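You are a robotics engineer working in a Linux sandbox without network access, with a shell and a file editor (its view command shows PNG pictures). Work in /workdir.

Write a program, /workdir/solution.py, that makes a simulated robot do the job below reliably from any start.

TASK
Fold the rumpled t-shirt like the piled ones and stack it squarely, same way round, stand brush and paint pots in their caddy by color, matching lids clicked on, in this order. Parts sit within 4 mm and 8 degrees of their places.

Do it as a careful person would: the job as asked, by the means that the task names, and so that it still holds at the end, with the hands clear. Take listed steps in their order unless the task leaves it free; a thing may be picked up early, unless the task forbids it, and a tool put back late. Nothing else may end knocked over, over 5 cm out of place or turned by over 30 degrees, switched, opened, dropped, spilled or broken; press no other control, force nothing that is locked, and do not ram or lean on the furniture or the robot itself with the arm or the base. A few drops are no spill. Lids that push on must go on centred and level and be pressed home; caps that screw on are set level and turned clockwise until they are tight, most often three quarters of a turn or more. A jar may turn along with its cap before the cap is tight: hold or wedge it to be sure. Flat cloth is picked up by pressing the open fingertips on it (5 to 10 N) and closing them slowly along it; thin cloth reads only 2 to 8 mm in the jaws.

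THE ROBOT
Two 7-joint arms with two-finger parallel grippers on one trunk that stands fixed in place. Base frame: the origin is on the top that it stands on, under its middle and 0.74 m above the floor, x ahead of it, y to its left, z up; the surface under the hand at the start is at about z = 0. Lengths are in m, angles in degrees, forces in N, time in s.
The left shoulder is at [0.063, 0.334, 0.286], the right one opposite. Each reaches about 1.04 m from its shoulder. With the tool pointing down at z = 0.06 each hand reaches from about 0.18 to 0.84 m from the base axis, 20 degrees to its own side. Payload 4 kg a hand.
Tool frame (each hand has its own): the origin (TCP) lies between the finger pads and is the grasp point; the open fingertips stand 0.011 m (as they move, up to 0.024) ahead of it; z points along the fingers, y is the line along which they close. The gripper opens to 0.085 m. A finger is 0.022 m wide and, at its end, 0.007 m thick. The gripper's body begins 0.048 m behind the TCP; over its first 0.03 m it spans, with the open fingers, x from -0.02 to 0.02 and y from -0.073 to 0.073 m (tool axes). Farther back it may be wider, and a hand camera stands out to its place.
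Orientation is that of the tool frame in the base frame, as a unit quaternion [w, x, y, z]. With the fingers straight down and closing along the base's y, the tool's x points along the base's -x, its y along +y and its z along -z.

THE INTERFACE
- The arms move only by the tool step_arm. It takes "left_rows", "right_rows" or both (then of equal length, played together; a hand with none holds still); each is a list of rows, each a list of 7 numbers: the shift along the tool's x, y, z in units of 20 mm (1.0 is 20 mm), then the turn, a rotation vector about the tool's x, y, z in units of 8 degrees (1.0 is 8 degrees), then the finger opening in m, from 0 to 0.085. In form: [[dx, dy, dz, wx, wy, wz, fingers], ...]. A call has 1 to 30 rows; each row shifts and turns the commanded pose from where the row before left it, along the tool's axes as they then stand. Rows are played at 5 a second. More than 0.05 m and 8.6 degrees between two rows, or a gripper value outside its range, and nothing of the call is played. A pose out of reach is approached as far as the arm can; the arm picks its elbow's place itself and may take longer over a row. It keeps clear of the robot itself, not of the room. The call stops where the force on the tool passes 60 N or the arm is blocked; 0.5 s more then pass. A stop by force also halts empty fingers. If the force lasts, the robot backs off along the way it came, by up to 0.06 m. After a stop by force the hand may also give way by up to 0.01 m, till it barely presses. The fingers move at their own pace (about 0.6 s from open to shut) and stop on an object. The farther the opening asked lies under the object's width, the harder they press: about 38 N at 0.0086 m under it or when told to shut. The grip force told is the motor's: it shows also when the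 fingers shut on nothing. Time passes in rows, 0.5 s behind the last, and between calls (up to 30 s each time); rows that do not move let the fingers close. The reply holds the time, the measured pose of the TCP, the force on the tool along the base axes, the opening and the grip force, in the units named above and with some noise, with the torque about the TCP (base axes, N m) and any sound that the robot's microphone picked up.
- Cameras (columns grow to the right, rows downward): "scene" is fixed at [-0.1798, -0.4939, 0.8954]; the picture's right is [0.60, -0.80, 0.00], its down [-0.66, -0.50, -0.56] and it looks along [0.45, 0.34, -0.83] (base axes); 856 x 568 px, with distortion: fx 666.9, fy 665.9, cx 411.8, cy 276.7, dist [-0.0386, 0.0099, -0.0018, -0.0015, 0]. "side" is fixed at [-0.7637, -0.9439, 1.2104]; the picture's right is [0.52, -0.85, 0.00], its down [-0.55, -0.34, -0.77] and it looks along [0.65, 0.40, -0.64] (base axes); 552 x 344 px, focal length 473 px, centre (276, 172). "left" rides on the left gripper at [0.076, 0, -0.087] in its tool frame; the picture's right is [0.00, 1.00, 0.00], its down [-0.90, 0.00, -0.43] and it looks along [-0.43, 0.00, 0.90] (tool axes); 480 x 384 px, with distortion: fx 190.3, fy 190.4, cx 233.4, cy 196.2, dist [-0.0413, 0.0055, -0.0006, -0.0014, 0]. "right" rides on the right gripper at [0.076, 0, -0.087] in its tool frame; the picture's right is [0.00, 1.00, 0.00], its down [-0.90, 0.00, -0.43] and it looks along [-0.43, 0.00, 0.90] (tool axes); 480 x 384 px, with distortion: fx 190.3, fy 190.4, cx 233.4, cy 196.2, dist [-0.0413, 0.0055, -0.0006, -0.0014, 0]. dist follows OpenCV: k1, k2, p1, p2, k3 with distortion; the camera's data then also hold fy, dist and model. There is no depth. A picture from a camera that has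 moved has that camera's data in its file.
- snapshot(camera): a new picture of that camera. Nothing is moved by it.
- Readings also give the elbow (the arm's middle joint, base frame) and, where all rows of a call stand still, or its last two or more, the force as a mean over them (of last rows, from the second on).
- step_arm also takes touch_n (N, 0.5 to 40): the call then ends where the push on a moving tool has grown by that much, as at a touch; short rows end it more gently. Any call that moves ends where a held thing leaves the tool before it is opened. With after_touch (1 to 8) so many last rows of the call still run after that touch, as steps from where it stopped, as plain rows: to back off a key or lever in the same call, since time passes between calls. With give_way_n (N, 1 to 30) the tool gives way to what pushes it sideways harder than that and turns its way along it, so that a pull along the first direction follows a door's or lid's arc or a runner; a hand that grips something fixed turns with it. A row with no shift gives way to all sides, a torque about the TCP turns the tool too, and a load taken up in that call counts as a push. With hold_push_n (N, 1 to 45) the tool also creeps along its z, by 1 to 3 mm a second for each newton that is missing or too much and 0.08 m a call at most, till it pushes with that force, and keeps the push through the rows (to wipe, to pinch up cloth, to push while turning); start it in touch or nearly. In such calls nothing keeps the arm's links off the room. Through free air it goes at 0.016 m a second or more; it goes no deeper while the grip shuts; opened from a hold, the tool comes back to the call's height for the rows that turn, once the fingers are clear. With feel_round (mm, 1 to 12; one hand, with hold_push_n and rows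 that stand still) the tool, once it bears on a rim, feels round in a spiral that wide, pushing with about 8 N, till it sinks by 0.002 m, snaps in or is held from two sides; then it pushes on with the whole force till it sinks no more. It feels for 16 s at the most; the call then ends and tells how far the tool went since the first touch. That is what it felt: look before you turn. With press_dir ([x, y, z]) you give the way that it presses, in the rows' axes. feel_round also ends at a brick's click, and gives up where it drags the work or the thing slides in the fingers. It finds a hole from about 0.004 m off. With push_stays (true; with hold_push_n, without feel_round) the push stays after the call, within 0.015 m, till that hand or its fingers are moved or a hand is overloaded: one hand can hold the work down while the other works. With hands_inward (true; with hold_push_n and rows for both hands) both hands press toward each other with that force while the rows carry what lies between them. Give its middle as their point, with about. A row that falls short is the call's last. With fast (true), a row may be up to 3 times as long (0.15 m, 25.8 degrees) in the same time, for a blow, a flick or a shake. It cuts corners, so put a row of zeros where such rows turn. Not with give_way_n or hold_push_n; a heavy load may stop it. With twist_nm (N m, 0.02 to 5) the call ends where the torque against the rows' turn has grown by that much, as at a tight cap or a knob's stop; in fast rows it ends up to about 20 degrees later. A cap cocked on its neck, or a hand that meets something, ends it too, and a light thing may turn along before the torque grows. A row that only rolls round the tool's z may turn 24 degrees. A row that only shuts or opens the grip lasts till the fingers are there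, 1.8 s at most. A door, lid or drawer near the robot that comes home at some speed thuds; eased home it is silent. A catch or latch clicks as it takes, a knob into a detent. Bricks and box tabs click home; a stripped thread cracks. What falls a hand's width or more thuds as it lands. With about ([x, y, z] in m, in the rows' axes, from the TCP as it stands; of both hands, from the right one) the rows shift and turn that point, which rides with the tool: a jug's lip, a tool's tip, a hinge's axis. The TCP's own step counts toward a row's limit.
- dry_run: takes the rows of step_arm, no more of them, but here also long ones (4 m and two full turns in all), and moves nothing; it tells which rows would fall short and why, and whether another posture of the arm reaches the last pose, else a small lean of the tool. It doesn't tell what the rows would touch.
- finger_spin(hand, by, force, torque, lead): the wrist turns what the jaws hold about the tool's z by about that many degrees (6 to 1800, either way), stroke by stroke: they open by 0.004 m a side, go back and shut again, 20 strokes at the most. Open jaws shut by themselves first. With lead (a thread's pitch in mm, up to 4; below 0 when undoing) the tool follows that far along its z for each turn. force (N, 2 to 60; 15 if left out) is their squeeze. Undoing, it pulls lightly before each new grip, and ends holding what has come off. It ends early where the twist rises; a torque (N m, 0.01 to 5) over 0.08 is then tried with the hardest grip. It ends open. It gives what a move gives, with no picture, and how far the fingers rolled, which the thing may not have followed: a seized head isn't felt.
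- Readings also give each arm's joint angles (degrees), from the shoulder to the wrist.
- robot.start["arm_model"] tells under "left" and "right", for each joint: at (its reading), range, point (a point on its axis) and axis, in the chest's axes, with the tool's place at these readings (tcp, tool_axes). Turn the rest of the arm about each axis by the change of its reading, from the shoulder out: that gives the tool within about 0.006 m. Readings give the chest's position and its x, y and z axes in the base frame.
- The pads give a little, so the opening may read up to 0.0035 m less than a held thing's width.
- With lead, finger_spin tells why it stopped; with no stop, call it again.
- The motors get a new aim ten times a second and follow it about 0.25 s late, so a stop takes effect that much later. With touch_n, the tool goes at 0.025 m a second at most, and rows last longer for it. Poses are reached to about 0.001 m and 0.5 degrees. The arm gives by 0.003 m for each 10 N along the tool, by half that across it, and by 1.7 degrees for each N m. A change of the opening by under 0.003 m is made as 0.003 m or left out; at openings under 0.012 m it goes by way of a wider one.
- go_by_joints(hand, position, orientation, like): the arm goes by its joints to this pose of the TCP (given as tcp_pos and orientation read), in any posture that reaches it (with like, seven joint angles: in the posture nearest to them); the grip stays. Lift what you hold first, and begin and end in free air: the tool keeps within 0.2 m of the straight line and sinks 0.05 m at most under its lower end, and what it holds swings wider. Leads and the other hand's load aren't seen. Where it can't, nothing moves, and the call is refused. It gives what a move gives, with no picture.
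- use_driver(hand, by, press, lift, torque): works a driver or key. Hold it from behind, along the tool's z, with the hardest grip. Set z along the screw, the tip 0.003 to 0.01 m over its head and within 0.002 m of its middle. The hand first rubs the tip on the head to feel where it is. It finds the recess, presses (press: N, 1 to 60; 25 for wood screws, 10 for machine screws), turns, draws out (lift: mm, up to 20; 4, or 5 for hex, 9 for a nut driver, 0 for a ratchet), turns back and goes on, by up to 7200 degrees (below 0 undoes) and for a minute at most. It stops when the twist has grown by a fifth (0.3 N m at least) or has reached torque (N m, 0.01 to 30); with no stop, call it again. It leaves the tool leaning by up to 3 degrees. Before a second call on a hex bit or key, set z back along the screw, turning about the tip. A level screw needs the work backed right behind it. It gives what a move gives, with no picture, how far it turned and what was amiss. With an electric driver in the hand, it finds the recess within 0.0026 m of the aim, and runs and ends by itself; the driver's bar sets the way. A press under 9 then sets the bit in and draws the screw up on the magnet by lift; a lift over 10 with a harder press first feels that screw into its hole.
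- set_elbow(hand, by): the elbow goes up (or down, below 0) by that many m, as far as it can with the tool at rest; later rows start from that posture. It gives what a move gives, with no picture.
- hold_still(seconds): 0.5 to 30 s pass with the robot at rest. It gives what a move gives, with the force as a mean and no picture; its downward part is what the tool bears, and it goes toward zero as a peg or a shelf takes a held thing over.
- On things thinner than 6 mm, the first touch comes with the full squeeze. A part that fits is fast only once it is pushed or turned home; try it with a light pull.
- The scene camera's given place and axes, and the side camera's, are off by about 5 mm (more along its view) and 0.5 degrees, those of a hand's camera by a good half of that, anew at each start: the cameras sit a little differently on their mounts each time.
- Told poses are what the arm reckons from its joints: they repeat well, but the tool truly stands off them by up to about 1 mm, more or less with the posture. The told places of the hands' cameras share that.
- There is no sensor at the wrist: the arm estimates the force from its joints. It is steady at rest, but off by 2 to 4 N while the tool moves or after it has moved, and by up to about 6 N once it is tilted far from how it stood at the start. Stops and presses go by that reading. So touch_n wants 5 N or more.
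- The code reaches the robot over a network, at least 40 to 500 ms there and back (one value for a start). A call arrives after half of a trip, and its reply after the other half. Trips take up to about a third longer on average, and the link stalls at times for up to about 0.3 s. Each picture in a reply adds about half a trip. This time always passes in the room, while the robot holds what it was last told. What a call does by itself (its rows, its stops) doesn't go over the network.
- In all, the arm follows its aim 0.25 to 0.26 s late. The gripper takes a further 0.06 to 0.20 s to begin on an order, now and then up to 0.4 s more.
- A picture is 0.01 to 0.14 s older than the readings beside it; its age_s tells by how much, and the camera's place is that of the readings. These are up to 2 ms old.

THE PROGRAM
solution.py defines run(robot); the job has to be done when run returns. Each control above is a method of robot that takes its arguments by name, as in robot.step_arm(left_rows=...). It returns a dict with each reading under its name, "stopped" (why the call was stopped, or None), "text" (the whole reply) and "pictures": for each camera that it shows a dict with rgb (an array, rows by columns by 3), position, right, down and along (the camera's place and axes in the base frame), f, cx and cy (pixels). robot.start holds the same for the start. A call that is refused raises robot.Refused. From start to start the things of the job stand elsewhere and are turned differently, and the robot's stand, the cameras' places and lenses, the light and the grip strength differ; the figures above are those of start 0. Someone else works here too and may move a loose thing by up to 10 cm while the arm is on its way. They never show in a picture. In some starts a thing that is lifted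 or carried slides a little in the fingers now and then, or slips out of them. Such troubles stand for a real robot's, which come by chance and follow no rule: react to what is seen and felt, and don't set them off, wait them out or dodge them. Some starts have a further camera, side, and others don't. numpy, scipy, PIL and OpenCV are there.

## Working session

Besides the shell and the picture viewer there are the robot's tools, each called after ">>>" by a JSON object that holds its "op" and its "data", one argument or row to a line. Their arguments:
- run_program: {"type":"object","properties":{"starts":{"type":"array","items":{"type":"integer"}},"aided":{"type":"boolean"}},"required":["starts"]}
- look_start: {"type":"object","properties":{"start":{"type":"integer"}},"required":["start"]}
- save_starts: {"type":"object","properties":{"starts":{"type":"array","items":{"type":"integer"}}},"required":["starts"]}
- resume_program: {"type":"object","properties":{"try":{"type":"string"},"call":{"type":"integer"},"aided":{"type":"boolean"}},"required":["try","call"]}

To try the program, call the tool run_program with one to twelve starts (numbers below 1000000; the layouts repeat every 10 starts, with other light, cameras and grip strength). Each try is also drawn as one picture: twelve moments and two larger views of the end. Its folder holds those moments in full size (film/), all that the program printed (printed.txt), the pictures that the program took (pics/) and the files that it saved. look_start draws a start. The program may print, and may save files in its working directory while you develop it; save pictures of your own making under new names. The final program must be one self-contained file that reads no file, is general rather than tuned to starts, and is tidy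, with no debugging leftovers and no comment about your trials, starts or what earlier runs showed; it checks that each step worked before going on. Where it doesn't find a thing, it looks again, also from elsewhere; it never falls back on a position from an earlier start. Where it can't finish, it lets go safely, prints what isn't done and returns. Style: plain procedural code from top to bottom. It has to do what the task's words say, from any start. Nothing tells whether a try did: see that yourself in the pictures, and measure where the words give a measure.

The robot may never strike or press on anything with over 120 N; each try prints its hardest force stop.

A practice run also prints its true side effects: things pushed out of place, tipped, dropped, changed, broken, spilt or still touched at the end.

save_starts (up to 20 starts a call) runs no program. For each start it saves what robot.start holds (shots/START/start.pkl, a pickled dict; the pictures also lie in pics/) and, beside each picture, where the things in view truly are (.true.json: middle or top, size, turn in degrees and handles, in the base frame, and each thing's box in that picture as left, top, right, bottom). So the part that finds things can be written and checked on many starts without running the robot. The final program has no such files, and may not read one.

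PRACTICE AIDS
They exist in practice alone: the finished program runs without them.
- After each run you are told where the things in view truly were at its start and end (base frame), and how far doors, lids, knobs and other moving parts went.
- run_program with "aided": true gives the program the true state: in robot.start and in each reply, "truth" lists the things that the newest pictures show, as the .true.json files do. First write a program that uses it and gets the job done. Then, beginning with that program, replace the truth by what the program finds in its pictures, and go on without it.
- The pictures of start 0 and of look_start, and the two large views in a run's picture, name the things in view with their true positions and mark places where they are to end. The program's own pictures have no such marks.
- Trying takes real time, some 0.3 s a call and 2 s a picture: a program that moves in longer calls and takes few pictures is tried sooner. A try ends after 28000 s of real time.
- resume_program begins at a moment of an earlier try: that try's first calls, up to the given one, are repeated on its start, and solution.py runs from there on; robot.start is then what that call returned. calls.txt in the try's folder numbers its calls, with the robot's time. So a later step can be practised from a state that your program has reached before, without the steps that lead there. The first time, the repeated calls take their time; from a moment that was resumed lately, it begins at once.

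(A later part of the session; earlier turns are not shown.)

```bash
cd /workdir; cat src/a_core.py src/c_paint_see.py
```

```text
"""Fold the t-shirt onto its pile, stand the brush and the paint pots in their caddy, click the lids on.

Lengths are in m and angles in degrees, in the base frame. A hand's pose is the array
[x, y, z, yaw, lean x, lean y, opening]; the lean is the way the fingers point off the vertical.
"""
import itertools
import re

import cv2
import numpy as np
from scipy import ndimage
from scipy.optimize import least_squares
from scipy.spatial.transform import Rotation

HANDS = ("left", "right")
SHOULDER = {"left": np.array([0.063, 0.334, 0.286]), "right": np.array([0.063, -0.334, 0.286])}
WRIST_TO_TCP = 0.31
WRIST_NEAREST, WRIST_FARTHEST = 0.25, 0.68
CAMERA_ASIDE = 0.076
CAMERA_ABOVE = 0.087
OPEN = 0.085

# The robot, its last readings, and what has been found out so far.
job = {}


# ---------------------------------------------------------------- geometry

def toward(angle):
    """Unit vector along a heading."""
    return np.stack([np.cos(np.radians(angle)), np.sin(np.radians(angle))], -1)


def heading(vector):
    return np.degrees(np.arctan2(vector[1], vector[0]))


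def length(vector):
    return np.linalg.norm(vector, axis=-1)


def wrap(angle, middle=0.0, period=360.0):
    """The equal angle that lies nearest to middle."""
    return (angle - middle + period / 2) % period - period / 2 + middle


def turned(points, angle):
    """Points of the plane, turned about the origin."""
    return np.asarray(points) @ np.array([toward(angle), toward(angle + 90)])


def at_height(points, z):
    points = np.asarray(points, float)[..., :2]
    return np.concatenate([points, np.full(points.shape[:-1] + (1,), z)], -1)


# ---------------------------------------------------------------- moving

def tool_axes(pose):
    lean = Rotation.from_rotvec([pose[5], -pose[4], 0], degrees=True)
    return (lean * Rotation.from_euler("z", pose[3], degrees=True)).as_matrix() * [-1, 1, -1]


def bearing(hand, point):
    """Heading from the arm's base to a point. The wrist can take yaws of 10 to 350 degrees more."""
    return wrap(heading(point[:2] - SHOULDER[hand][:2]), -45 if hand == "left" else 45)


def pose_of(hand):
    place = np.array(job["readings"][hand + "_tcp_pos"])
    axes = Rotation.from_quat(np.roll(job["readings"][hand + "_orientation"], -1)).as_matrix()
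    lean = toward(heading(axes[:, 2])) * np.degrees(np.arctan2(length(axes[:2, 2]), -axes[2, 2]))
    upright = Rotation.from_rotvec([-lean[1], lean[0], 0], degrees=True).as_matrix() @ axes
    roll = job["readings"][hand + "_joint angles"][6] * (1 if hand == "right" else -1)
    yaw = wrap(heading(-upright[:, 0]), bearing(hand, place) + 180 + roll)
    return np.array([*place, yaw, *lean, job["opening"][hand]])


def way(at=(), z=np.nan, yaw=np.nan, lean=(np.nan, np.nan), opening=np.nan):
    """A pose to go to; what is left out stays as it is."""
    pose = np.array([np.nan, np.nan, z, yaw, *lean, opening])
    pose[:len(at)] = at
    return pose


def note(reply):
    job["readings"].update(reply)
    job["sounds"] += [line for line in reply["text"].splitlines() if line.startswith("heard")]
    return reply


def row_between(old, new, opening):
    axes = tool_axes(old)
    spin = Rotation.from_matrix(axes.T @ tool_axes(new)).as_rotvec(degrees=True)
    return np.r_[(new - old)[:3] @ axes / 0.02, spin / 8, opening].tolist()


def play(*stages, stride=0.04, **options):
    """Go through stages ({hand: pose}) in straight lines. Tells whether the last one was reached.

    Close to the robot's body a long row may fall short, which ends the call; the rest then goes in shorter rows.
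    """
    hands = [hand for hand in HANDS if any(hand in stage for stage in stages)]
    poses = {hand: pose_of(hand) for hand in hands}
    rows, filled, stage_of_row = {hand: [] for hand in hands}, [], []
    for stage in stages:
        goals = {hand: np.where(np.isnan(stage.get(hand, pose)), pose, stage.get(hand, pose))
                 for hand, pose in poses.items()}
        shift = max(length((goals[hand] - poses[hand])[:3]) for hand in hands)
        turn = max(length((goals[hand] - poses[hand])[3:6]) for hand in hands)
        count = int(np.ceil(max(shift / stage.get("stride", stride), turn / 8, 1e-3)))
        for hand in hands:
            track = np.linspace(poses[hand], goals[hand], count + 1)
            rows[hand] += [row_between(old, new, goals[hand][6]) for old, new in zip(track, track[1:])]
        stage_of_row += [len(filled)] * count
        filled.append({**stage, **goals})
        poses = goals
    for first in range(0, len(stage_of_row), 30):
        part = {hand + "_rows": rows[hand][first:first + 30] for hand in hands}
        reply = note(job["robot"].step_arm(**part, **options))
        short = re.search(r"out of reach.*?row (\d+)", reply["text"])
        reached = stage_of_row[:first + (int(short[1]) if short else 30)][-1]
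        job["opening"].update({hand: filled[reached][hand][6] for hand in hands})
        if reply["stopped"]:
            return False
        if short and stride > 0.01:
            return play(*filled[reached:], stride=stride / 2, **options)
        if short:
            break
    return all(length((pose_of(hand) - poses[hand])[:3]) < 0.015 for hand in hands)


def move(hand, *ways, **options):
    return play(*[{hand: pose} for pose in ways], **options)


def go_by_joints(hand, pose, like):
    """Go to a pose in the posture that is most like the given joint angles, or else by rows."""
    orientation = np.roll(Rotation.from_matrix(tool_axes(pose)).as_quat(), 1)
    try:
        note(job["robot"].go_by_joints(hand=hand, position=pose[:3].tolist(), orientation=orientation.tolist(),
                                       like=[float(angle) for angle in like]))
    except job["robot"].Refused:
        move(hand, pose)


def push(hand, force, seconds, **options):
    """Press straight down with a force."""
    rows = [[0, 0, 0, 0, 0, 0, job["opening"][hand]]] * round(5 * seconds)
    down = (-tool_axes(pose_of(hand))[2]).tolist()
    note(job["robot"].step_arm(**{hand + "_rows": rows}, hold_push_n=force, press_dir=down, **options))


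def opening_of(hand):
    return job["readings"][hand + "_opening"]


def tip_ahead(opening):
    """How far the fingertips stand ahead of the TCP."""
    return np.interp(opening, [0.012, 0.025, 0.04, 0.055, 0.07, 0.085],
                     [0.0243, 0.0242, 0.0227, 0.0203, 0.0165, 0.0112])


def reach_lean(hand, point, along=None):
    """The least lean that brings the wrist within its shoulder's reach; along limits it to one heading."""
    out = np.asarray(point[:2]) - SHOULDER[hand][:2]
    inward = heading(-out if length(out) < 0.4 else out)
    line = toward(inward if along is None else wrap(along, inward, 180))
    for angle in range(0, 40):
        slant = toward(angle) * WRIST_TO_TCP
        reach = length(np.r_[out - line * slant[1], point[2] + slant[0] - SHOULDER[hand][2]])
        if WRIST_NEAREST < reach < WRIST_FARTHEST:
            break
    return line * angle


def raise_elbow(hand):
    """Bring a leaning elbow upright, where it is clear of the wall and of the other arm."""
    for _ in range(2):
        if abs(job["readings"][hand + "_joint angles"][2]) > 25:
            note(job["robot"].set_elbow(hand=hand, by=0.2))


# ---------------------------------------------------------------- pictures

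def corrected(picture, error):
    """The picture's camera, shifted and turned on its mount by error."""
    axes = np.array([picture["right"], picture["down"], picture["along"]])
    right, down, along = Rotation.from_rotvec(error[3:6]).as_matrix() @ axes
    return dict(picture, position=picture["position"] + error[:3] @ axes, right=right, down=down, along=along)


def look(hand):
    picture = job["robot"].snapshot(camera=hand)["pictures"][hand]
    return corrected(picture, job["mount"][hand])


def project(picture, points):
    """Pixel places of points; those behind or far beside the camera fall outside the picture."""
    offset = np.asarray(points) - picture["position"]
    depth = np.maximum(offset @ picture["along"], 1e-3)
    x, y = np.clip(offset @ picture["right"] / depth, -3, 3), np.clip(offset @ picture["down"] / depth, -3, 3)
    k1, k2, p1, p2, k3 = picture["dist"]
    r2 = x * x + y * y
    gain = 1 + r2 * (k1 + r2 * (k2 + r2 * k3))
    return np.stack([picture["f"] * (x * gain + 2 * p1 * x * y + p2 * (r2 + 2 * x * x)) + picture["cx"],
                     picture["fy"] * (y * gain + p1 * (r2 + 2 * y * y) + 2 * p2 * x * y) + picture["cy"]], -1)


def first_finger_row(picture):
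    return int(picture["cy"] + 0.17 * picture["fy"])


def sample(picture, points, past_fingers=False):
    """Colours at a 2-D array of points; NaN outside the picture and where the fingers may hide them."""
    pixels = project(picture, points).astype(np.float32)
    image = picture["rgb"].astype(np.float32)
    if not past_fingers:
        image[first_finger_row(picture):] = np.nan
    colours = cv2.remap(image, pixels[..., 0], pixels[..., 1], cv2.INTER_CUBIC, borderValue=(np.nan,) * 3)
    return np.maximum(colours, 0)


def grid(middle, half, pitch, angle=0.0):
    """A square of points round middle; its first index runs along the heading angle."""
    steps = np.arange(-round(half / pitch), round(half / pitch) + 1) * pitch
    return np.asarray(middle)[:2] + turned(np.stack(np.meshgrid(steps, steps, indexing="ij"), -1), angle)


def smooth(image):
    return cv2.GaussianBlur(image, (3, 3), 0)


def tint(colours):
    """Redness, blueness and brightness on a log scale, so that light and colour cast only add."""
    red, green, blue = np.moveaxis(np.log(colours + 12), -1, 0)
    return np.stack([red - green, blue - green, 0.4 * green], -1)


def view_pose(hand, target, z, yaw, slant=0.15):
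    """The pose at height z whose camera looks down on target, by slant toward the fingers."""
    place = at_height(target[:2] + toward(yaw) * (CAMERA_ASIDE - slant * (z + CAMERA_ABOVE)), z)
    return way(place, yaw=yaw, lean=reach_lean(hand, place))


def distance_to_line(points, start, end):
    span = end - start
    share = np.clip((points - start) @ span / max(span @ span, 1e-9), 0, 1)
    return length(points - start - np.multiply.outer(share, span))


# ---------------------------------------------------------------- seeing the paint things

BOARD_TOP, CADDY_TOP = 0.006, 0.03
HEIGHT = {"brush": 0.072, "pot": 0.044, "lid": 0.012, "hole": 0.0}
RADIUS = {"brush": 0.009, "pot": 0.02, "lid": 0.0235}
SEEN_RADIUS = {"pot": 0.0192, "lid": 0.0228, "hole": 0.021}
# Along a thing's axis, from its middle: where a section begins and ends, and how painted and how pale it looks.
SECTIONS = {"brush": [(-0.036, -0.02, 0, -0.5), (-0.02, 0, 0, 0.5), (0, 0.036, 1, 0)],
            "pot": [(-0.022, -0.02, 0, 1), (-0.02, 0.011, 1, 0), (0.011, 0.022, 0, 1)],
            "lid": [(-0.006, 0.006, 1, 0)]}
SEAT = {"brush": 0.01, "pot": 0.012, "lid": 0.049, "hole": CADDY_TOP}
# In the caddy's own axes: three holes for pots, each with a colour label beside it, then the brush's.
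CADDY_HALF = np.array([0.106, 0.032])
HOLES = np.array([[-0.0757, 0.006], [-0.0199, 0.006], [0.0359, 0.006], [0.0859, 0.006]])
HOLE_RADII = (0.021, 0.021, 0.021, 0.01)
BRUSH_HOLE = 3
LABEL_ASIDE = np.array([0, -0.0295])


def fit_circle(picture, middle, radius, kind, reach=0.004):
    """Fit a level circle to a "pot"'s rim, a "hole" or a "lid"'s outline: middle, radius, share that fits."""
    middle = np.array(middle, float)
    spokes = at_height(toward(np.arange(0, 360, 6)), 0)
    design = spokes + [0, 0, 1]
    # Where a lid's side faces the camera, its outline is its lower edge.
    lower = np.outer(spokes @ (picture["position"] - middle) > radius, [0, 0, HEIGHT["lid"] * (kind == "lid")])
    pixel = length(picture["position"] - middle) / picture["f"]
    for span in (reach, 2.5 * pixel, 2 * pixel):
        offsets = np.arange(-span - 3 * pixel, span + 3 * pixel, 0.1 * pixel)
        colours = sample(picture, (middle - lower)[:, None] + spokes[:, None] * (radius + offsets)[:, None])
        seen = ndimage.minimum_filter1d(np.isfinite(colours).all((1, 2)), 3, mode="wrap")
        colours = ndimage.convolve1d(np.nan_to_num(colours), [0.25, 0.5, 0.25], axis=0, mode="wrap")
        if kind == "pot":
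            response = -ndimage.gaussian_filter1d(colours[..., 2], 7, order=2) * 50
        elif kind == "hole":
            response = ndimage.gaussian_filter1d(colours[..., 0], 5, order=1) * 10
        else:
            response = length(ndimage.gaussian_filter1d(tint(colours), 8, axis=1, order=1)) * 1000
        found = offsets[30:-30][response[:, 30:-30].argmax(1)]
        strength = np.maximum(response[:, 30:-30].max(1), 0) * seen
        trust = np.minimum(strength / max(np.median(strength), 3), 1)
        weight = trust
        for scale in (2, 1, 0.5, 0.4, 0.4):
            change = np.linalg.lstsq(design * weight[:, None], found * weight, rcond=None)[0]
            miss = found - design @ change
            weight = trust / (1 + (miss / pixel / scale) ** 2)
        middle[:2] += change[:2]
        radius += change[2]
    return middle, radius, np.mean((abs(miss) < 0.6 * pixel) & (trust > 0.3))


def ring(image, radius):
    """For each pixel, the values at 24 places round it."""
    shifts = np.round(toward(np.arange(0, 360, 15)) * radius).astype(int)
    return np.stack([np.roll(image, tuple(shift), (0, 1)) for shift in shifts])


def mostly(values):
    """The level that three quarters of the values round a ring reach."""
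    return np.sort(np.nan_to_num(values, nan=-9), 0)[len(values) // 4]


def peaks(score, least, apart):
    """Indices of the local maxima over least, best first."""
    score = np.nan_to_num(score, nan=-np.inf)
    places = np.argwhere((score == ndimage.maximum_filter(score, apart)) & (score > least))
    return sorted(map(tuple, places), key=lambda place: -score[place])


def patch_colour(picture, points):
    """The colour of a patch, from the part with the least glare."""
    colours = sample(picture, points).reshape(-1, 3)
    return np.median(colours[np.argsort(colours.min(1))[:len(colours) // 3]], 0)


def discs_in(picture, around, kind, foot):
    """Open pots, lids or holes near a place, best first: (middle of the top, colour)."""
    pitch, wanted, top = 0.00125, SEEN_RADIUS[kind], foot + HEIGHT[kind]
    points = at_height(grid(around, 0.18, pitch), top)
    colours = sample(picture, points)
    if np.isnan(colours).all():
        return []
    if kind == "pot":
        blue = np.log(colours[..., 2] + 12)
        inner, rim, outer = (ring(blue, (wanted + step) / pitch) for step in (-0.004, 0, 0.004))
        stands_out = np.median(np.nan_to_num(2 * rim - inner - outer), 0) > 0.2
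        # Glare pales the paint inside the rim, and the bare table outside it is as white as the rim.
        outer = np.minimum(outer, np.nanpercentile(blue, 85) - 0.55)
        score = stands_out * (mostly(np.minimum(rim - inner + 0.15, rim - outer) + 0.2 * (rim - inner)) - 0.1)
    elif kind == "hole":
        red = np.log(colours[..., 0] + 12)
        inner, outer = (ring(red, (wanted + step) / pitch) for step in (-0.002, 0.002))
        score = mostly(outer - inner)
    else:
        tints = tint(smooth(colours))
        inner, outer = (ring(tints, (wanted + step) / pitch) for step in (-0.004, 0.004))
        score = mostly(length(outer - inner)) - np.median(length(inner - tints), 0)
    found = []
    for place in peaks(score, 0.05, 25)[:14]:
        middle, radius, share = fit_circle(picture, points[place], wanted, kind)
        colour = patch_colour(picture, at_height(grid(middle, 0.011, 0.002), top))
        # A bright lid blurs outward over the dark caddy.
        if share > 0.42 and 0.91 < radius / wanted < (1.18 if kind == "lid" else 1.09) and np.isfinite(colour).all():
            found.append((middle, colour))
    return found


def is_overturned(picture, top):
    """Whether a lid lies hollow side up: then a ring of shade shows inside its rim."""
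    rings = top[:2] + np.multiply.outer([0.004, 0.008, 0.019, 0.0198], toward(np.arange(0, 360, 10)))
    light = np.log(sample(picture, at_height(rings, top[2])).mean(2) + 12)
    return light[2:].mean() < light[:2].mean() - 0.12


def brush_in(picture, around, foot):
    """The middle of the top of the brush's red handle, supposing that it stands upright; or None."""
    points = at_height(grid(around, 0.18, 0.001), foot + HEIGHT["brush"] - 0.016)
    tints = tint(smooth(sample(picture, points)))
    labels, count = ndimage.label(ndimage.binary_opening(paint_likeness(tints, "brush", BRUSH_HOLE) > 0, iterations=4))
    unseen = ndimage.binary_dilation(np.isnan(tints[..., 0]), iterations=3)
    blobs = [blob for blob in (labels == k + 1 for k in range(count)) if 150 < blob.sum() < 1000 and not unseen[blob].any()]
    if not blobs:
        return None
    return points[max(blobs, key=lambda blob: tints[blob, 0].mean())].mean(0) + [0, 0, 0.016]


def paint_likeness(tints, kind, number):
    """How much tints look like a thing's paint: over 0 where they do. Glare pales it, and shade makes it richer."""
    if kind == "brush":
        return 5 * np.minimum(tints[..., 0] - 0.6, tints[..., 0] + tints[..., 1] - 0.35)
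    label = tint(job["labels"][number])
    miss = distance_to_line(tints, label * [0.9, 0.75, 1.02], label * [1.5, 1.6, 0.92])
    return 2.5 * (1 - miss / (0.15 + 0.08 * length(label[:2])))


def likeness_in(picture, kind, number):
    """For each pixel, how much it looks like a thing's paint, and how pale it is; both up to 1.

    The fingers and the other thing of that colour count for nothing.
    """
    colours, fingers = smooth(picture["rgb"].astype(np.float32)), first_finger_row(picture)
    blue = np.log(colours[..., 2] + 12)
    pale = 1.2 + 4 * (blue - np.percentile(blue[:fingers], 90))
    likeness = np.clip(np.dstack([paint_likeness(tint(colours), kind, number), pale]), -0.7, 1).astype(np.float32)
    hidden = np.zeros(blue.shape, np.uint8)
    hidden[fingers:] = 1
    for (other, its_number), top in job["last seen"].items():
        if other != kind and its_number == number:
            rim = top[:2] + toward(np.arange(0, 360, 15)) * (RADIUS[other] + 0.001)
            outline = project(picture, np.r_[at_height(rim, top[2]), at_height(rim, ground_at(top))])
            cv2.fillConvexPoly(hidden, cv2.convexHull(outline.astype(np.int32)), 1)
    return np.minimum(likeness, 1 - hidden[..., None])


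def patches_in(picture, around, kind, number):
    """The places where a patch of a thing's colour shows that is no larger than the thing, best first."""
    points = at_height(grid(around, 0.18, 0.002), CADDY_TOP)
    paint = cv2.remap(likeness_in(picture, kind, number), project(picture, points).astype(np.float32), None, cv2.INTER_LINEAR)
    near, far = (ndimage.uniform_filter(np.maximum(paint[..., 0], 0), size) for size in (15, 61))
    return [points[place] for place in peaks(near, 0.25, 25) if far[place] < 0.2]


def surface_of(kind):
    """Patches that cover a thing, in its own axes: their places, their normals scaled by their size, and their looks."""
    radius, step, patches = RADIUS[kind], 0.002, []
    for spoke in at_height(toward(np.arange(0, 360, 12)), 0):
        for start, end, *looks in SECTIONS[kind]:
            patches += [np.r_[radius * spoke + [0, 0, z], radius * spoke, looks] for z in np.arange(start + step / 2, end, step)]
        for out in np.arange(radius - step / 2, 0, -step):
            top = (1, 0) if out < radius - step else SECTIONS[kind][-1][2:]
            for side, looks in ((-1, SECTIONS[kind][0][2:]), (1, top)):
                patches.append(np.r_[out * spoke + [0, 0, side * HEIGHT[kind] / 2], 0, 0, side * out, looks])
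    return np.split(np.array(patches), [3, 6], 1)


def lie_in(pictures, around, kind, number):
    """Fit a thing's shape to pictures from several sides: its middle and its axis, or None if it is not there."""
    places, normals, looks = surface_of(kind)
    likenesses = [likeness_in(picture, kind, number) for picture in pictures]

    def agreement(guesses):
        """For each guess (its middle, and its tilt about x and y): the likeness summed over what shows, and how much shows."""
        turns = Rotation.from_rotvec(at_height(guesses[:, 3:], 0)).inv().as_matrix()
        alike = shown = 0
        for picture, likeness in zip(pictures, likenesses):
            sight = (picture["position"] - guesses[:, :3])[:, None]
            sizes = np.maximum((normals @ turns * sight).sum(2), 0) / length(sight) ** 3
            pixels = project(picture, places @ turns + guesses[:, None, :3]).astype(np.float32)
            alike += (sizes[..., None] * looks * cv2.remap(likeness, pixels, None, cv2.INTER_LINEAR)).sum(1)
            shown += sizes @ abs(looks)
        return alike, shown

    chance, spread = np.random.default_rng(0), np.array([0.01, 0.01, 0.015, 1.2, 1.2])
    guesses = chance.normal([*around[:2], 0.035, 0, 0], spread, (2000, 5))
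    for narrowing in 0.4 * 0.8 ** np.arange(14):
        best = guesses[np.argsort(-agreement(guesses)[0].sum(1))[:40]]
        guesses = np.r_[best, chance.normal(np.repeat(best, 8, 0), spread * narrowing)]
    alike, shown = agreement(best[:1])
    axis = Rotation.from_rotvec([*best[0, 3:], 0]).apply([0, 0, 1])
    job["dbg"] = (alike / np.maximum(shown, 1e-9))[0]
    return best[0, :3], -axis if kind == "lid" and axis[2] < 0 else axis


def slide_in(picture, kind, top):
    """How far a held pot or brush has slid down from where its top was, by the edges of its top."""
    slides = np.arange(-0.003, 0.021, 0.0005)
    away = heading(top - picture["position"])

    def tints(angle, inset):
        edge = top[:2] + toward(angle + np.arange(-20, 21, 5)) * (RADIUS[kind] - inset)
        return tint(sample(picture, np.array([at_height(edge, top[2] - slide) for slide in slides]), True).mean(1))

    if kind == "brush":
        step = (tints(away, 0.002) - tints(away, -0.002))[:, 0]
    else:
        step = sum((tints(angle, 0.001) - tints(angle, 0.005))[:, 1:] @ [1, 2.5] for angle in (away, away + 180))
    return slides[np.nan_to_num(step).argmax()]


def holes_of(caddy):
    return at_height(caddy[0] + turned(HOLES, caddy[1]), CADDY_TOP)


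def holes_in(picture, caddy):
    """The caddy's empty holes that show clearly, by their number."""
    fits = [fit_circle(picture, hole, radius, "hole", 0.006) for hole, radius in zip(holes_of(caddy), HOLE_RADII)]
    return {number: middle for number, (middle, radius, share) in enumerate(fits)
            if share > 0.65 and abs(radius - HOLE_RADII[number]) < 0.0014}


def label_colours(picture, caddy):
    patch = grid((0, 0), 0.012, 0.002) * [1, 0.15] + LABEL_ASIDE
    return np.array([patch_colour(picture, at_height(caddy[0] + turned(hole + patch, caddy[1]), CADDY_TOP))
                     for hole in HOLES[:3]])


def labels_show(picture, caddy):
    """Whether a label shows where the caddy would have it, once the labels are known."""
    return job["labels"] is None or (length(tint(label_colours(picture, caddy)) - tint(job["labels"])) < 0.25).any()


def caddy_in(picture, around, last):
    """Find the caddy by its row of three: its (middle, heading) and what shows in each place.

    Its brush hole tells which way round it stands; once that is filled, its last heading does.
    """
    discs = []
    for kind in ("pot", "lid", "hole"):
        for top, colour in discs_in(picture, around, kind, SEAT[kind]):
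            if all(length(project(picture, top) - project(picture, other[1])) > 12 for other in discs):
                discs.append((kind, top, colour))
    rows = []
    for row in itertools.permutations(discs, 3):
        places = np.array([top[:2] for _, top, _ in row])
        angle = heading(places[2] - places[0])
        caddy = (places - turned(HOLES[:3], angle)).mean(0), angle
        miss = length(holes_of(caddy)[:3, :2] - places).max()
        if miss < 0.0045 and (BRUSH_HOLE in holes_in(picture, caddy) if last is None
                              else abs(wrap(angle - last[1])) < 90 and labels_show(picture, caddy)):
            rows.append((miss, caddy, row))
    return min(rows, key=lambda each: each[0])[1:] if rows else (None, None)
```

```bash
cd /workdir; cat src/d_paint_do.py src/z_run.py
```

```text
# ---------------------------------------------------------------- brush, pots and lids

PAINT_HAND = "right"
CLOSE_VIEW, CADDY_VIEW, WIDE_VIEW = 0.135, 0.17, 0.25
FARTHEST_FROM_CADDY = 0.35
GRIP_DEPTH = {"brush": 0.022, "pot": 0.017, "lid": 0.0105}


def paint_yaw(point):
    """A yaw that keeps the camera on the arm's side and the fingers beside the caddy's row."""
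    if job["caddy"] is None:
        return bearing(PAINT_HAND, point) + 250
    out = bearing(PAINT_HAND, job["caddy"][0])
    along = wrap(job["caddy"][1], out + 275, 180)
    return min(np.clip(out + 310, along - 20, along + 20), bearing(PAINT_HAND, point) + 338)


def paint_view(target, z, yaw=None, slant=0.15):
    yaw = paint_yaw(target) if yaw is None else yaw
    rise = [way(z=CLOSE_VIEW)] if pose_of(PAINT_HAND)[2] < CLOSE_VIEW - 0.01 else []
    move(PAINT_HAND, *rise, view_pose(PAINT_HAND, target, z, yaw, slant))
    return look(PAINT_HAND)


def search_places(first):
    """Where to look: at first, then round it on the sides that face the robot."""
    steps = ((0, 0), (-0.02, 0.12), (-0.04, -0.12), (-0.12, 0.0), (-0.05, 0.24), (-0.12, -0.2))
    return [first[:2] + turned(step, bearing(PAINT_HAND, first)) for step in steps]


def middle_label(caddy):
    return caddy[0] + turned(HOLES[1] + LABEL_ASIDE, caddy[1])


def find_caddy():
    """Look for the caddy till it shows from close above. Returns what is in its three pot holes, or None."""
    last = job["caddy"]
    first = SHOULDER[PAINT_HAND][:2] + 0.33 * toward(-15) if last is None else last[0]
    tries = [] if last is None else [(middle_label(last), CADDY_VIEW)]
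    for around, z in tries + [(place, WIDE_VIEW) for place in search_places(first)]:
        for _ in range(3):
            caddy, contents = caddy_in(paint_view(around, z), around, last)
            if caddy is None:
                break
            if z < WIDE_VIEW and length(middle_label(caddy) - around) < 0.025:
                job["caddy"] = caddy
                return contents
            around, z = middle_label(caddy), CADDY_VIEW
    return None


def calibrate_camera():
    """Find how the hand's camera sits on its mount, from views of the caddy's holes at three yaws."""
    for _ in range(3):
        if find_caddy() is None:
            break
        middle, angle = job["caddy"]
        pictures = [paint_view(middle, 0.16, paint_yaw(middle) - turn) for turn in (200, 100, 0)]
        marks = [(view, number, project(picture, hole)) for view, picture in enumerate(pictures)
                 for number, hole in holes_in(picture, job["caddy"]).items()]

        def misses(guess):
            holes = holes_of((guess[6:8], np.degrees(guess[8])))
            cameras = [corrected(picture, guess) for picture in pictures]
            pixels = [project(cameras[view], holes[number]) - pixel for view, number, pixel in marks]
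            return np.r_[np.ravel(pixels) / 0.3, guess[:3] / 0.003, guess[3:6] / 0.005]

        fit = least_squares(misses, np.r_[np.zeros(6), middle, np.radians(angle)], x_scale=0.001, loss="soft_l1")
        if len({view for view, _, _ in marks}) > 1 and np.sqrt(np.mean(fit.fun ** 2)) < 2:
            job["mount"][PAINT_HAND] = job["mount"][PAINT_HAND] + fit.x[:6]
            job["caddy"] = fit.x[6:8], np.degrees(fit.x[8])
            job["labels"] = label_colours(corrected(pictures[1], fit.x), job["caddy"])
            if len(marks) >= 8 and np.isfinite(job["labels"]).all():
                return
    raise RuntimeError("the caddy with its holes and labels cannot be made out")


def hole_for(colour):
    """The number of the hole whose label has the nearest hue. Glare only adds grey, and shade only scales."""
    hues = [label - label.mean() for label in job["labels"]]
    return int(np.argmin([distance_to_line(colour - colour.mean(), 0.55 * hue, 1.2 * hue) for hue in hues]))


def free_place():
    """The place on the bare table where fallen things are stood up."""
    return spot(0.05, 0.3)


def ground_at(place):
    """The height of what a loose thing at a place stands on."""
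    if (abs(in_frame(place[:2], job["caddy"])) < CADDY_HALF).all():
        return CADDY_TOP
    return 0.0 if length(place[:2] - free_place()) < 0.08 else BOARD_TOP


def note_loose_things(picture, around):
    """Remember where the things show that are not yet in their holes. Returns them as (kind, hole number)."""
    foot = ground_at(around)
    found = [(("brush", BRUSH_HOLE), top) for top in [brush_in(picture, around, foot)] if top is not None]
    tops = at_height(holes_of(job["caddy"]), SEAT["pot"] + HEIGHT["pot"])
    taken = [project(picture, tops[number]) for _, number in job["seated"]]
    for kind in ("pot", "lid") if foot < CADDY_TOP else ("pot",):
        for top, colour in discs_in(picture, around, kind, foot):
            thing = kind, hole_for(colour)
            if thing not in job["seated"] and all(length(other - project(picture, top)) > 12 for other in taken):
                found.append((thing, top))
                taken.append(project(picture, top))
    found = {thing: top for thing, top in reversed(found) if thing not in job["seated"] and ground_at(top) == foot
             and distance_to_line(top[:2], job["caddy"][0], free_place()) < FARTHEST_FROM_CADDY}
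    job["last seen"].update(found)
    return found


def find_thing(kind, number):
    """Look for a loose thing till it shows from close above.

    Returns that picture, the middle of its top and None or, if it lies on its side, that picture, its middle
    and the heading toward its top.
    """
    tries = [(job["last seen"][kind, number], CLOSE_VIEW)] if (kind, number) in job["last seen"] else []
    places = search_places(from_frame([0, -0.11], job["caddy"]))
    on_table = [free_place(), spot(0.03, 0.45), spot(-0.17, 0.3), spot(0.17, 0.2)]
    tries += [(place, WIDE_VIEW) for place in (places[0], job["caddy"][0], *places[1:], *on_table)]
    for around, z in tries:
        for _ in range(4):
            picture = paint_view(around, z)
            place, angle = note_loose_things(picture, around).get((kind, number)), None
            if (kind == "brush" and z < WIDE_VIEW) or (kind == "pot" and place is None):
                place, angle = lying_in(picture, around, kind, number) or (place, None)
            if place is None:
                break
            if z < WIDE_VIEW and length(place[:2] - around[:2]) < (0.004 if kind == "brush" else 0.015):
                return picture, place, angle
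            around, z = place, CLOSE_VIEW
    raise RuntimeError(f"a {kind} is not to be seen")


def finger_room(thing, middle, width, yaw, low):
    """The room that the open fingers have round a thing, up to what is enough. Lids only matter to a low grip."""
    neighbours = [(top[:2], RADIUS[other[0]]) for other, top in job["last seen"].items()
                  if other != thing and (low or other[0] != "lid")]
    neighbours += [(from_frame([along, 0], job["caddy"]), CADDY_HALF[1]) for along in np.linspace(-0.08, 0.08, 17)]
    fingers = middle[:2] + np.outer(np.outer([-1, 1], [width / 2 + 0.008, width / 2 + 0.02]), toward(yaw + 90))
    return min(0.012, *(length(fingers - other).min() - radius for other, radius in neighbours))


def holding():
    return abs(opening_of(PAINT_HAND) + 0.001 - job["gripped width"]) < 0.004


def let_go():
    move(PAINT_HAND, way(opening=job["gripped width"] + 0.011))
    move(PAINT_HAND, way(z=max(pose_of(PAINT_HAND)[2] + 0.02, CLOSE_VIEW)))


def lower(by):
    move(PAINT_HAND, way(z=pose_of(PAINT_HAND)[2] - by), stride=0.004, touch_n=7)


def approach(width, pose, above):
    """Go down from so far above to a pose, the fingers open round a width. Tells whether nothing was touched."""
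    move(PAINT_HAND, way(pose[:2], yaw=pose[3], lean=pose[4:6], opening=min(width + 0.016, OPEN)), way(z=pose[2] + above))
    return move(PAINT_HAND, way(pose[:3]), stride=0.005, touch_n=9)


def grip(width, pose, above):
    """Approach a pose and shut the fingers there. Tells whether they hold that width."""
    job["gripped width"] = width
    if not approach(width, pose, above):
        move(PAINT_HAND, way(z=CLOSE_VIEW))
        return False
    move(PAINT_HAND, way(pose[:3], opening=0))
    if holding():
        return True
    let_go()
    return False


def stand_up(kind, number, middle, angle):
    """Bring a lying thing to the free place, grip it aslant there and turn it upright. Returns where to look for it.

    With no room at its sides, it is taken by its ends and only brought there.
    """
    width, yaw = max([(2 * RADIUS[kind], angle), (HEIGHT[kind], angle + 90)],
                     key=lambda each: finger_room((kind, number), middle, *each, True))
    yaw = yaw_near(PAINT_HAND, middle, wrap(yaw, bearing(PAINT_HAND, middle) + 180))
    place = free_place()
    free_yaw = bearing(PAINT_HAND, place) + 270

    def slanted(lean, z):
        return way(at_fingertips(at_height(place, z), free_yaw, lean * toward(free_yaw), width)[:6])

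    if not grip(width, at_fingertips(at_height(middle, ground_at(middle) + 0.003), yaw, (0, 0), width), 0.05):
        return middle
    if not move(PAINT_HAND, way(z=CLOSE_VIEW), slanted(0, 0.11), slanted(0, 0.015), stride=0.025):
        let_go()
        return middle
    lower(0.017)
    if width < HEIGHT[kind]:
        move(PAINT_HAND, way(opening=width + 0.008))
        move(PAINT_HAND, *[slanted(lean, 0.003) for lean in range(0, -51, -10)])
        move(PAINT_HAND, way(opening=0))
        if holding() and move(PAINT_HAND, slanted(-50, 0.06), slanted(40, 0.06), slanted(40, HEIGHT[kind] / 2 + 0.005)):
            lower(0.025)
    let_go()
    move(PAINT_HAND, way(lean=(0, 0)))
    return at_height(place, HEIGHT[kind])


def turn_over():
    """Bring the held lid to the free place and give it two quarter turns there. Returns where to look for it."""
    place, width = free_place(), job["gripped width"]
    yaw = bearing(PAINT_HAND, place) + 270

    def slanted(lean, z, corner):
        """The pose that has the lid's middle at height z, and just inside one corner of the finger pads."""
        pose = way(yaw=yaw, lean=lean * toward(yaw))
        pose[:3] = at_height(place, z) - tool_axes(pose) @ [0.008 * corner, 0, tip_ahead(width) - 0.003]
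        return pose

    flat, on_edge = HEIGHT["lid"] / 2, RADIUS["lid"]
    move(PAINT_HAND, way(z=CLOSE_VIEW), slanted(0, 0.11, 0), slanted(0, flat + 0.012, 0), stride=0.025)
    for corner, first_lean, before, after in ((-1, 0, flat, on_edge), (1, 40, on_edge, flat)):
        if holding():
            lower(0.018)
            move(PAINT_HAND, way(opening=width + 0.008))
            move(PAINT_HAND, *[slanted(lean, before, corner) for lean in range(first_lean, -51, -10)])
            move(PAINT_HAND, way(opening=0))
        if holding():
            move(PAINT_HAND, slanted(-50, 0.045, corner), slanted(40, 0.045, corner), slanted(40, after + 0.01, corner))
    if holding():
        lower(0.018)
    let_go()
    move(PAINT_HAND, way(lean=(0, 0)))
    return at_height(place, HEIGHT["lid"])


def take(kind, number):
    """Grip a loose thing by its top. Returns where its top is in the tool's axes, or None if that takes another try."""
    picture, top, angle = find_thing(kind, number)
    if angle is not None:
        job["last seen"][kind, number] = stand_up(kind, number, top, angle)
        return None
    width, usual = 2 * RADIUS[kind], paint_yaw(top)
    yaw = max([usual, *(bearing(PAINT_HAND, top) + np.arange(170, 341, 5))],
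              key=lambda yaw: finger_room((kind, number), top, width, yaw, kind == "lid") - 1e-5 * abs(yaw - usual))
    lean = reach_lean(PAINT_HAND, top, yaw)
    axes = tool_axes(way(yaw=yaw, lean=lean))
    place = top - axes[:, 2] * tip_ahead(width) + [0, 0, 0.011 * abs(axes[2, 0]) - GRIP_DEPTH[kind]]
    overturned = kind == "lid" and is_overturned(picture, top)
    if kind == "lid":
        # A lid is so low that the fingertips first feel whether it lies on the board or beside it.
        approach(width, way(place - [0, 0, 0.013], yaw=yaw, lean=lean), 0.03)
        if ground_at(top) > 0 and pose_of(PAINT_HAND)[2] < place[2] - 0.008:
            top, place = top - [0, 0, BOARD_TOP], place - [0, 0, BOARD_TOP]
    if not grip(width, way(place, yaw=yaw, lean=lean), GRIP_DEPTH[kind] + 0.008):
        return None
    if overturned:
        job["last seen"][kind, number] = turn_over()
        return None
    now = pose_of(PAINT_HAND)
    return (top - now[:3]) @ tool_axes(now) * [1, 0, 1]


def carry(kind, number, held, target):
    """Bring the held thing, level and just over what stands on its way, to a little above target.

    It keeps its heading where that leaves room for the fingers.
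    """
    now = pose_of(PAINT_HAND)
    yaw = paint_yaw(target)
    if abs(now[3] - yaw) < (25 if kind == "brush" else 12):
        yaw = yaw_near(PAINT_HAND, target, now[3])
    lean = turned(now[4:6], yaw - now[3])
    to_foot = tool_axes(way(yaw=yaw, lean=lean)) @ held - [0, 0, HEIGHT[kind]]
    place = target - to_foot
    tops = [top[2] for thing, top in job["last seen"].items() if thing != (kind, number)
            and distance_to_line(top[:2], now[:2], place[:2]) < RADIUS[thing[0]] + RADIUS[kind] + 0.013]
    over = max(CADDY_TOP, target[2], *tops) + GRIP_DEPTH[kind] + 0.003 - to_foot[2]
    return (move(PAINT_HAND, way(z=max(over, now[2] + 0.02)), way(place[:2], yaw=yaw, lean=lean), stride=0.025)
            and move(PAINT_HAND, way(place + [0, 0, GRIP_DEPTH[kind]]), stride=0.02) and holding())


def foot_height(kind, held):
    now = pose_of(PAINT_HAND)
    return now[2] + (tool_axes(now) @ held)[2] - HEIGHT[kind]


def after_slide(kind, held):
    """Where the held thing's top is in the tool's axes by now."""
    now = pose_of(PAINT_HAND)
    axes = tool_axes(now)
    return held - axes[2] * slide_in(look(PAINT_HAND), kind, now[:3] + axes @ held)


def put_back(kind, number, held):
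    """Stand the held thing where it was taken from, to take it anew."""
    if holding() and carry(kind, number, held, job["last seen"][kind, number] - [0, 0, HEIGHT[kind] - 0.005]):
        lower(GRIP_DEPTH[kind] + 0.018)
    let_go()


def target_for(kind, number):
    """The middle of the hole that a thing goes in, or of the rim that a lid goes on; None if it is covered."""
    hole = holes_of(job["caddy"])[number]
    picture = paint_view(hole, CLOSE_VIEW, slant=0.25 if number == BRUSH_HOLE else 0.15)
    if kind != "lid":
        return holes_in(picture, job["caddy"]).get(number)
    rims = [top for top, _ in discs_in(picture, hole, "pot", SEAT["pot"]) if length(top[:2] - hole[:2]) < 0.008]
    return rims[0] if rims else None


def is_seated(kind, number):
    """Whether the thing is seen at its place in the caddy."""
    contents = find_caddy()
    if kind != "brush":
        return contents is not None and contents[number][0] == kind and hole_for(contents[number][2]) == number
    hole = holes_of(job["caddy"])[number]
    top = brush_in(paint_view(hole, CLOSE_VIEW + 0.02, slant=0.25), hole, SEAT[kind])
    return top is not None and length(top[:2] - hole[:2]) < 0.008


def note_seated(kind, number):
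    job["seated"].append((kind, number))
    job["last seen"][kind, number] = at_height(holes_of(job["caddy"])[number], SEAT[kind] + HEIGHT[kind])


def stand_in_caddy(kind, number):
    for attempt in range(7):
        target = target_for(kind, number)
        if target is None and attempt > 0:
            target = holes_of(job["caddy"])[number]
        held = None if target is None else take(kind, number)
        if held is not None:
            if carry(kind, number, held, target):
                lower(GRIP_DEPTH[kind] + 0.028)
                held = after_slide(kind, held)
            if foot_height(kind, held) > CADDY_TOP - 0.008:
                put_back(kind, number, held)
            else:
                let_go()
        if is_seated(kind, number):
            return note_seated(kind, number)
    raise RuntimeError(f"a {kind} does not go into its hole")


def snapped():
    return any("snap" in sound or "click" in sound for sound in job["sounds"])


def press_lid(number):
    """Press a lid that lies on its pot home with both fingertips on its rim. Tells whether it is down."""
    hole = holes_of(job["caddy"])[number]
    home = SEAT["lid"] + HEIGHT["lid"] + tip_ahead(0.03)
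    move(PAINT_HAND, way(hole[:2], yaw=paint_yaw(hole), lean=(0, 0), opening=0.03), way(z=home + 0.018))
    lower(0.022)
    push(PAINT_HAND, 36, 2.5)
    down = snapped() or abs(pose_of(PAINT_HAND)[2] - home) < 0.002
    move(PAINT_HAND, way(z=CLOSE_VIEW), way(opening=OPEN))
    return down


def click_lid_on(number):
    for _ in range(6):
        target = target_for("lid", number)
        held = None if target is None else take("lid", number)
        job["sounds"].clear()
        if held is not None:
            if carry("lid", number, held, target):
                lower(GRIP_DEPTH["lid"] + 0.012)
                if holding() and foot_height("lid", held) > SEAT["lid"] - 0.001:
                    push(PAINT_HAND, 28, 2)
                if holding() and not snapped() and foot_height("lid", held) > SEAT["lid"] + 0.002:
                    push(PAINT_HAND, 30, 1, feel_round=3)
            if not snapped() and abs(foot_height("lid", held) - SEAT["lid"]) > 0.004:
                put_back("lid", number, held)
            else:
                let_go()
        if is_seated("lid", number) and (snapped() or press_lid(number)):
            return note_seated("lid", number)
    raise RuntimeError("a lid does not click on")


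def fill_caddy():
    calibrate_camera()
    stand_in_caddy("brush", BRUSH_HOLE)
    for number in range(3):
        stand_in_caddy("pot", number)


def close_pots():
    for number in range(3):
        click_lid_on(number)


# ---------------------------------------------------------------- the whole job

def clear_hands():
    """Set down what the hands still hold, let go of it and lift them clear."""
    full = [hand for hand in HANDS if opening_of(hand) > job["opening"][hand] + 0.001]
    if full:
        play({hand: way(z=LAID_HEIGHT) for hand in full}, stride=0.005, touch_n=6)
        play({hand: way(opening=min(opening_of(hand) + 0.02, OPEN)) for hand in full})
    play({hand: way(z=max(pose_of(hand)[2], 0.2)) for hand in HANDS})


def run(robot):
    job.update({"robot": robot, "readings": dict(robot.start), "sounds": [],
                "opening": dict.fromkeys(HANDS, OPEN), "mount": dict.fromkeys(HANDS, np.zeros(6)),
                "wall": None, "caddy": None, "labels": None, "seated": [], "last seen": {}})
    steps = [("fold the shirt and stack it", fold_shirt),
             ("stand the brush and the pots in the caddy", fill_caddy),
             ("click the lids on", close_pots)]
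    while steps:
        try:
            steps[0][1]()
        except (RuntimeError, robot.Refused) as trouble:
            print(f"Stopped: {trouble}. Not done: {'; '.join(name for name, _ in steps)}.")
            break
        steps.pop(0)
    clear_hands()
```

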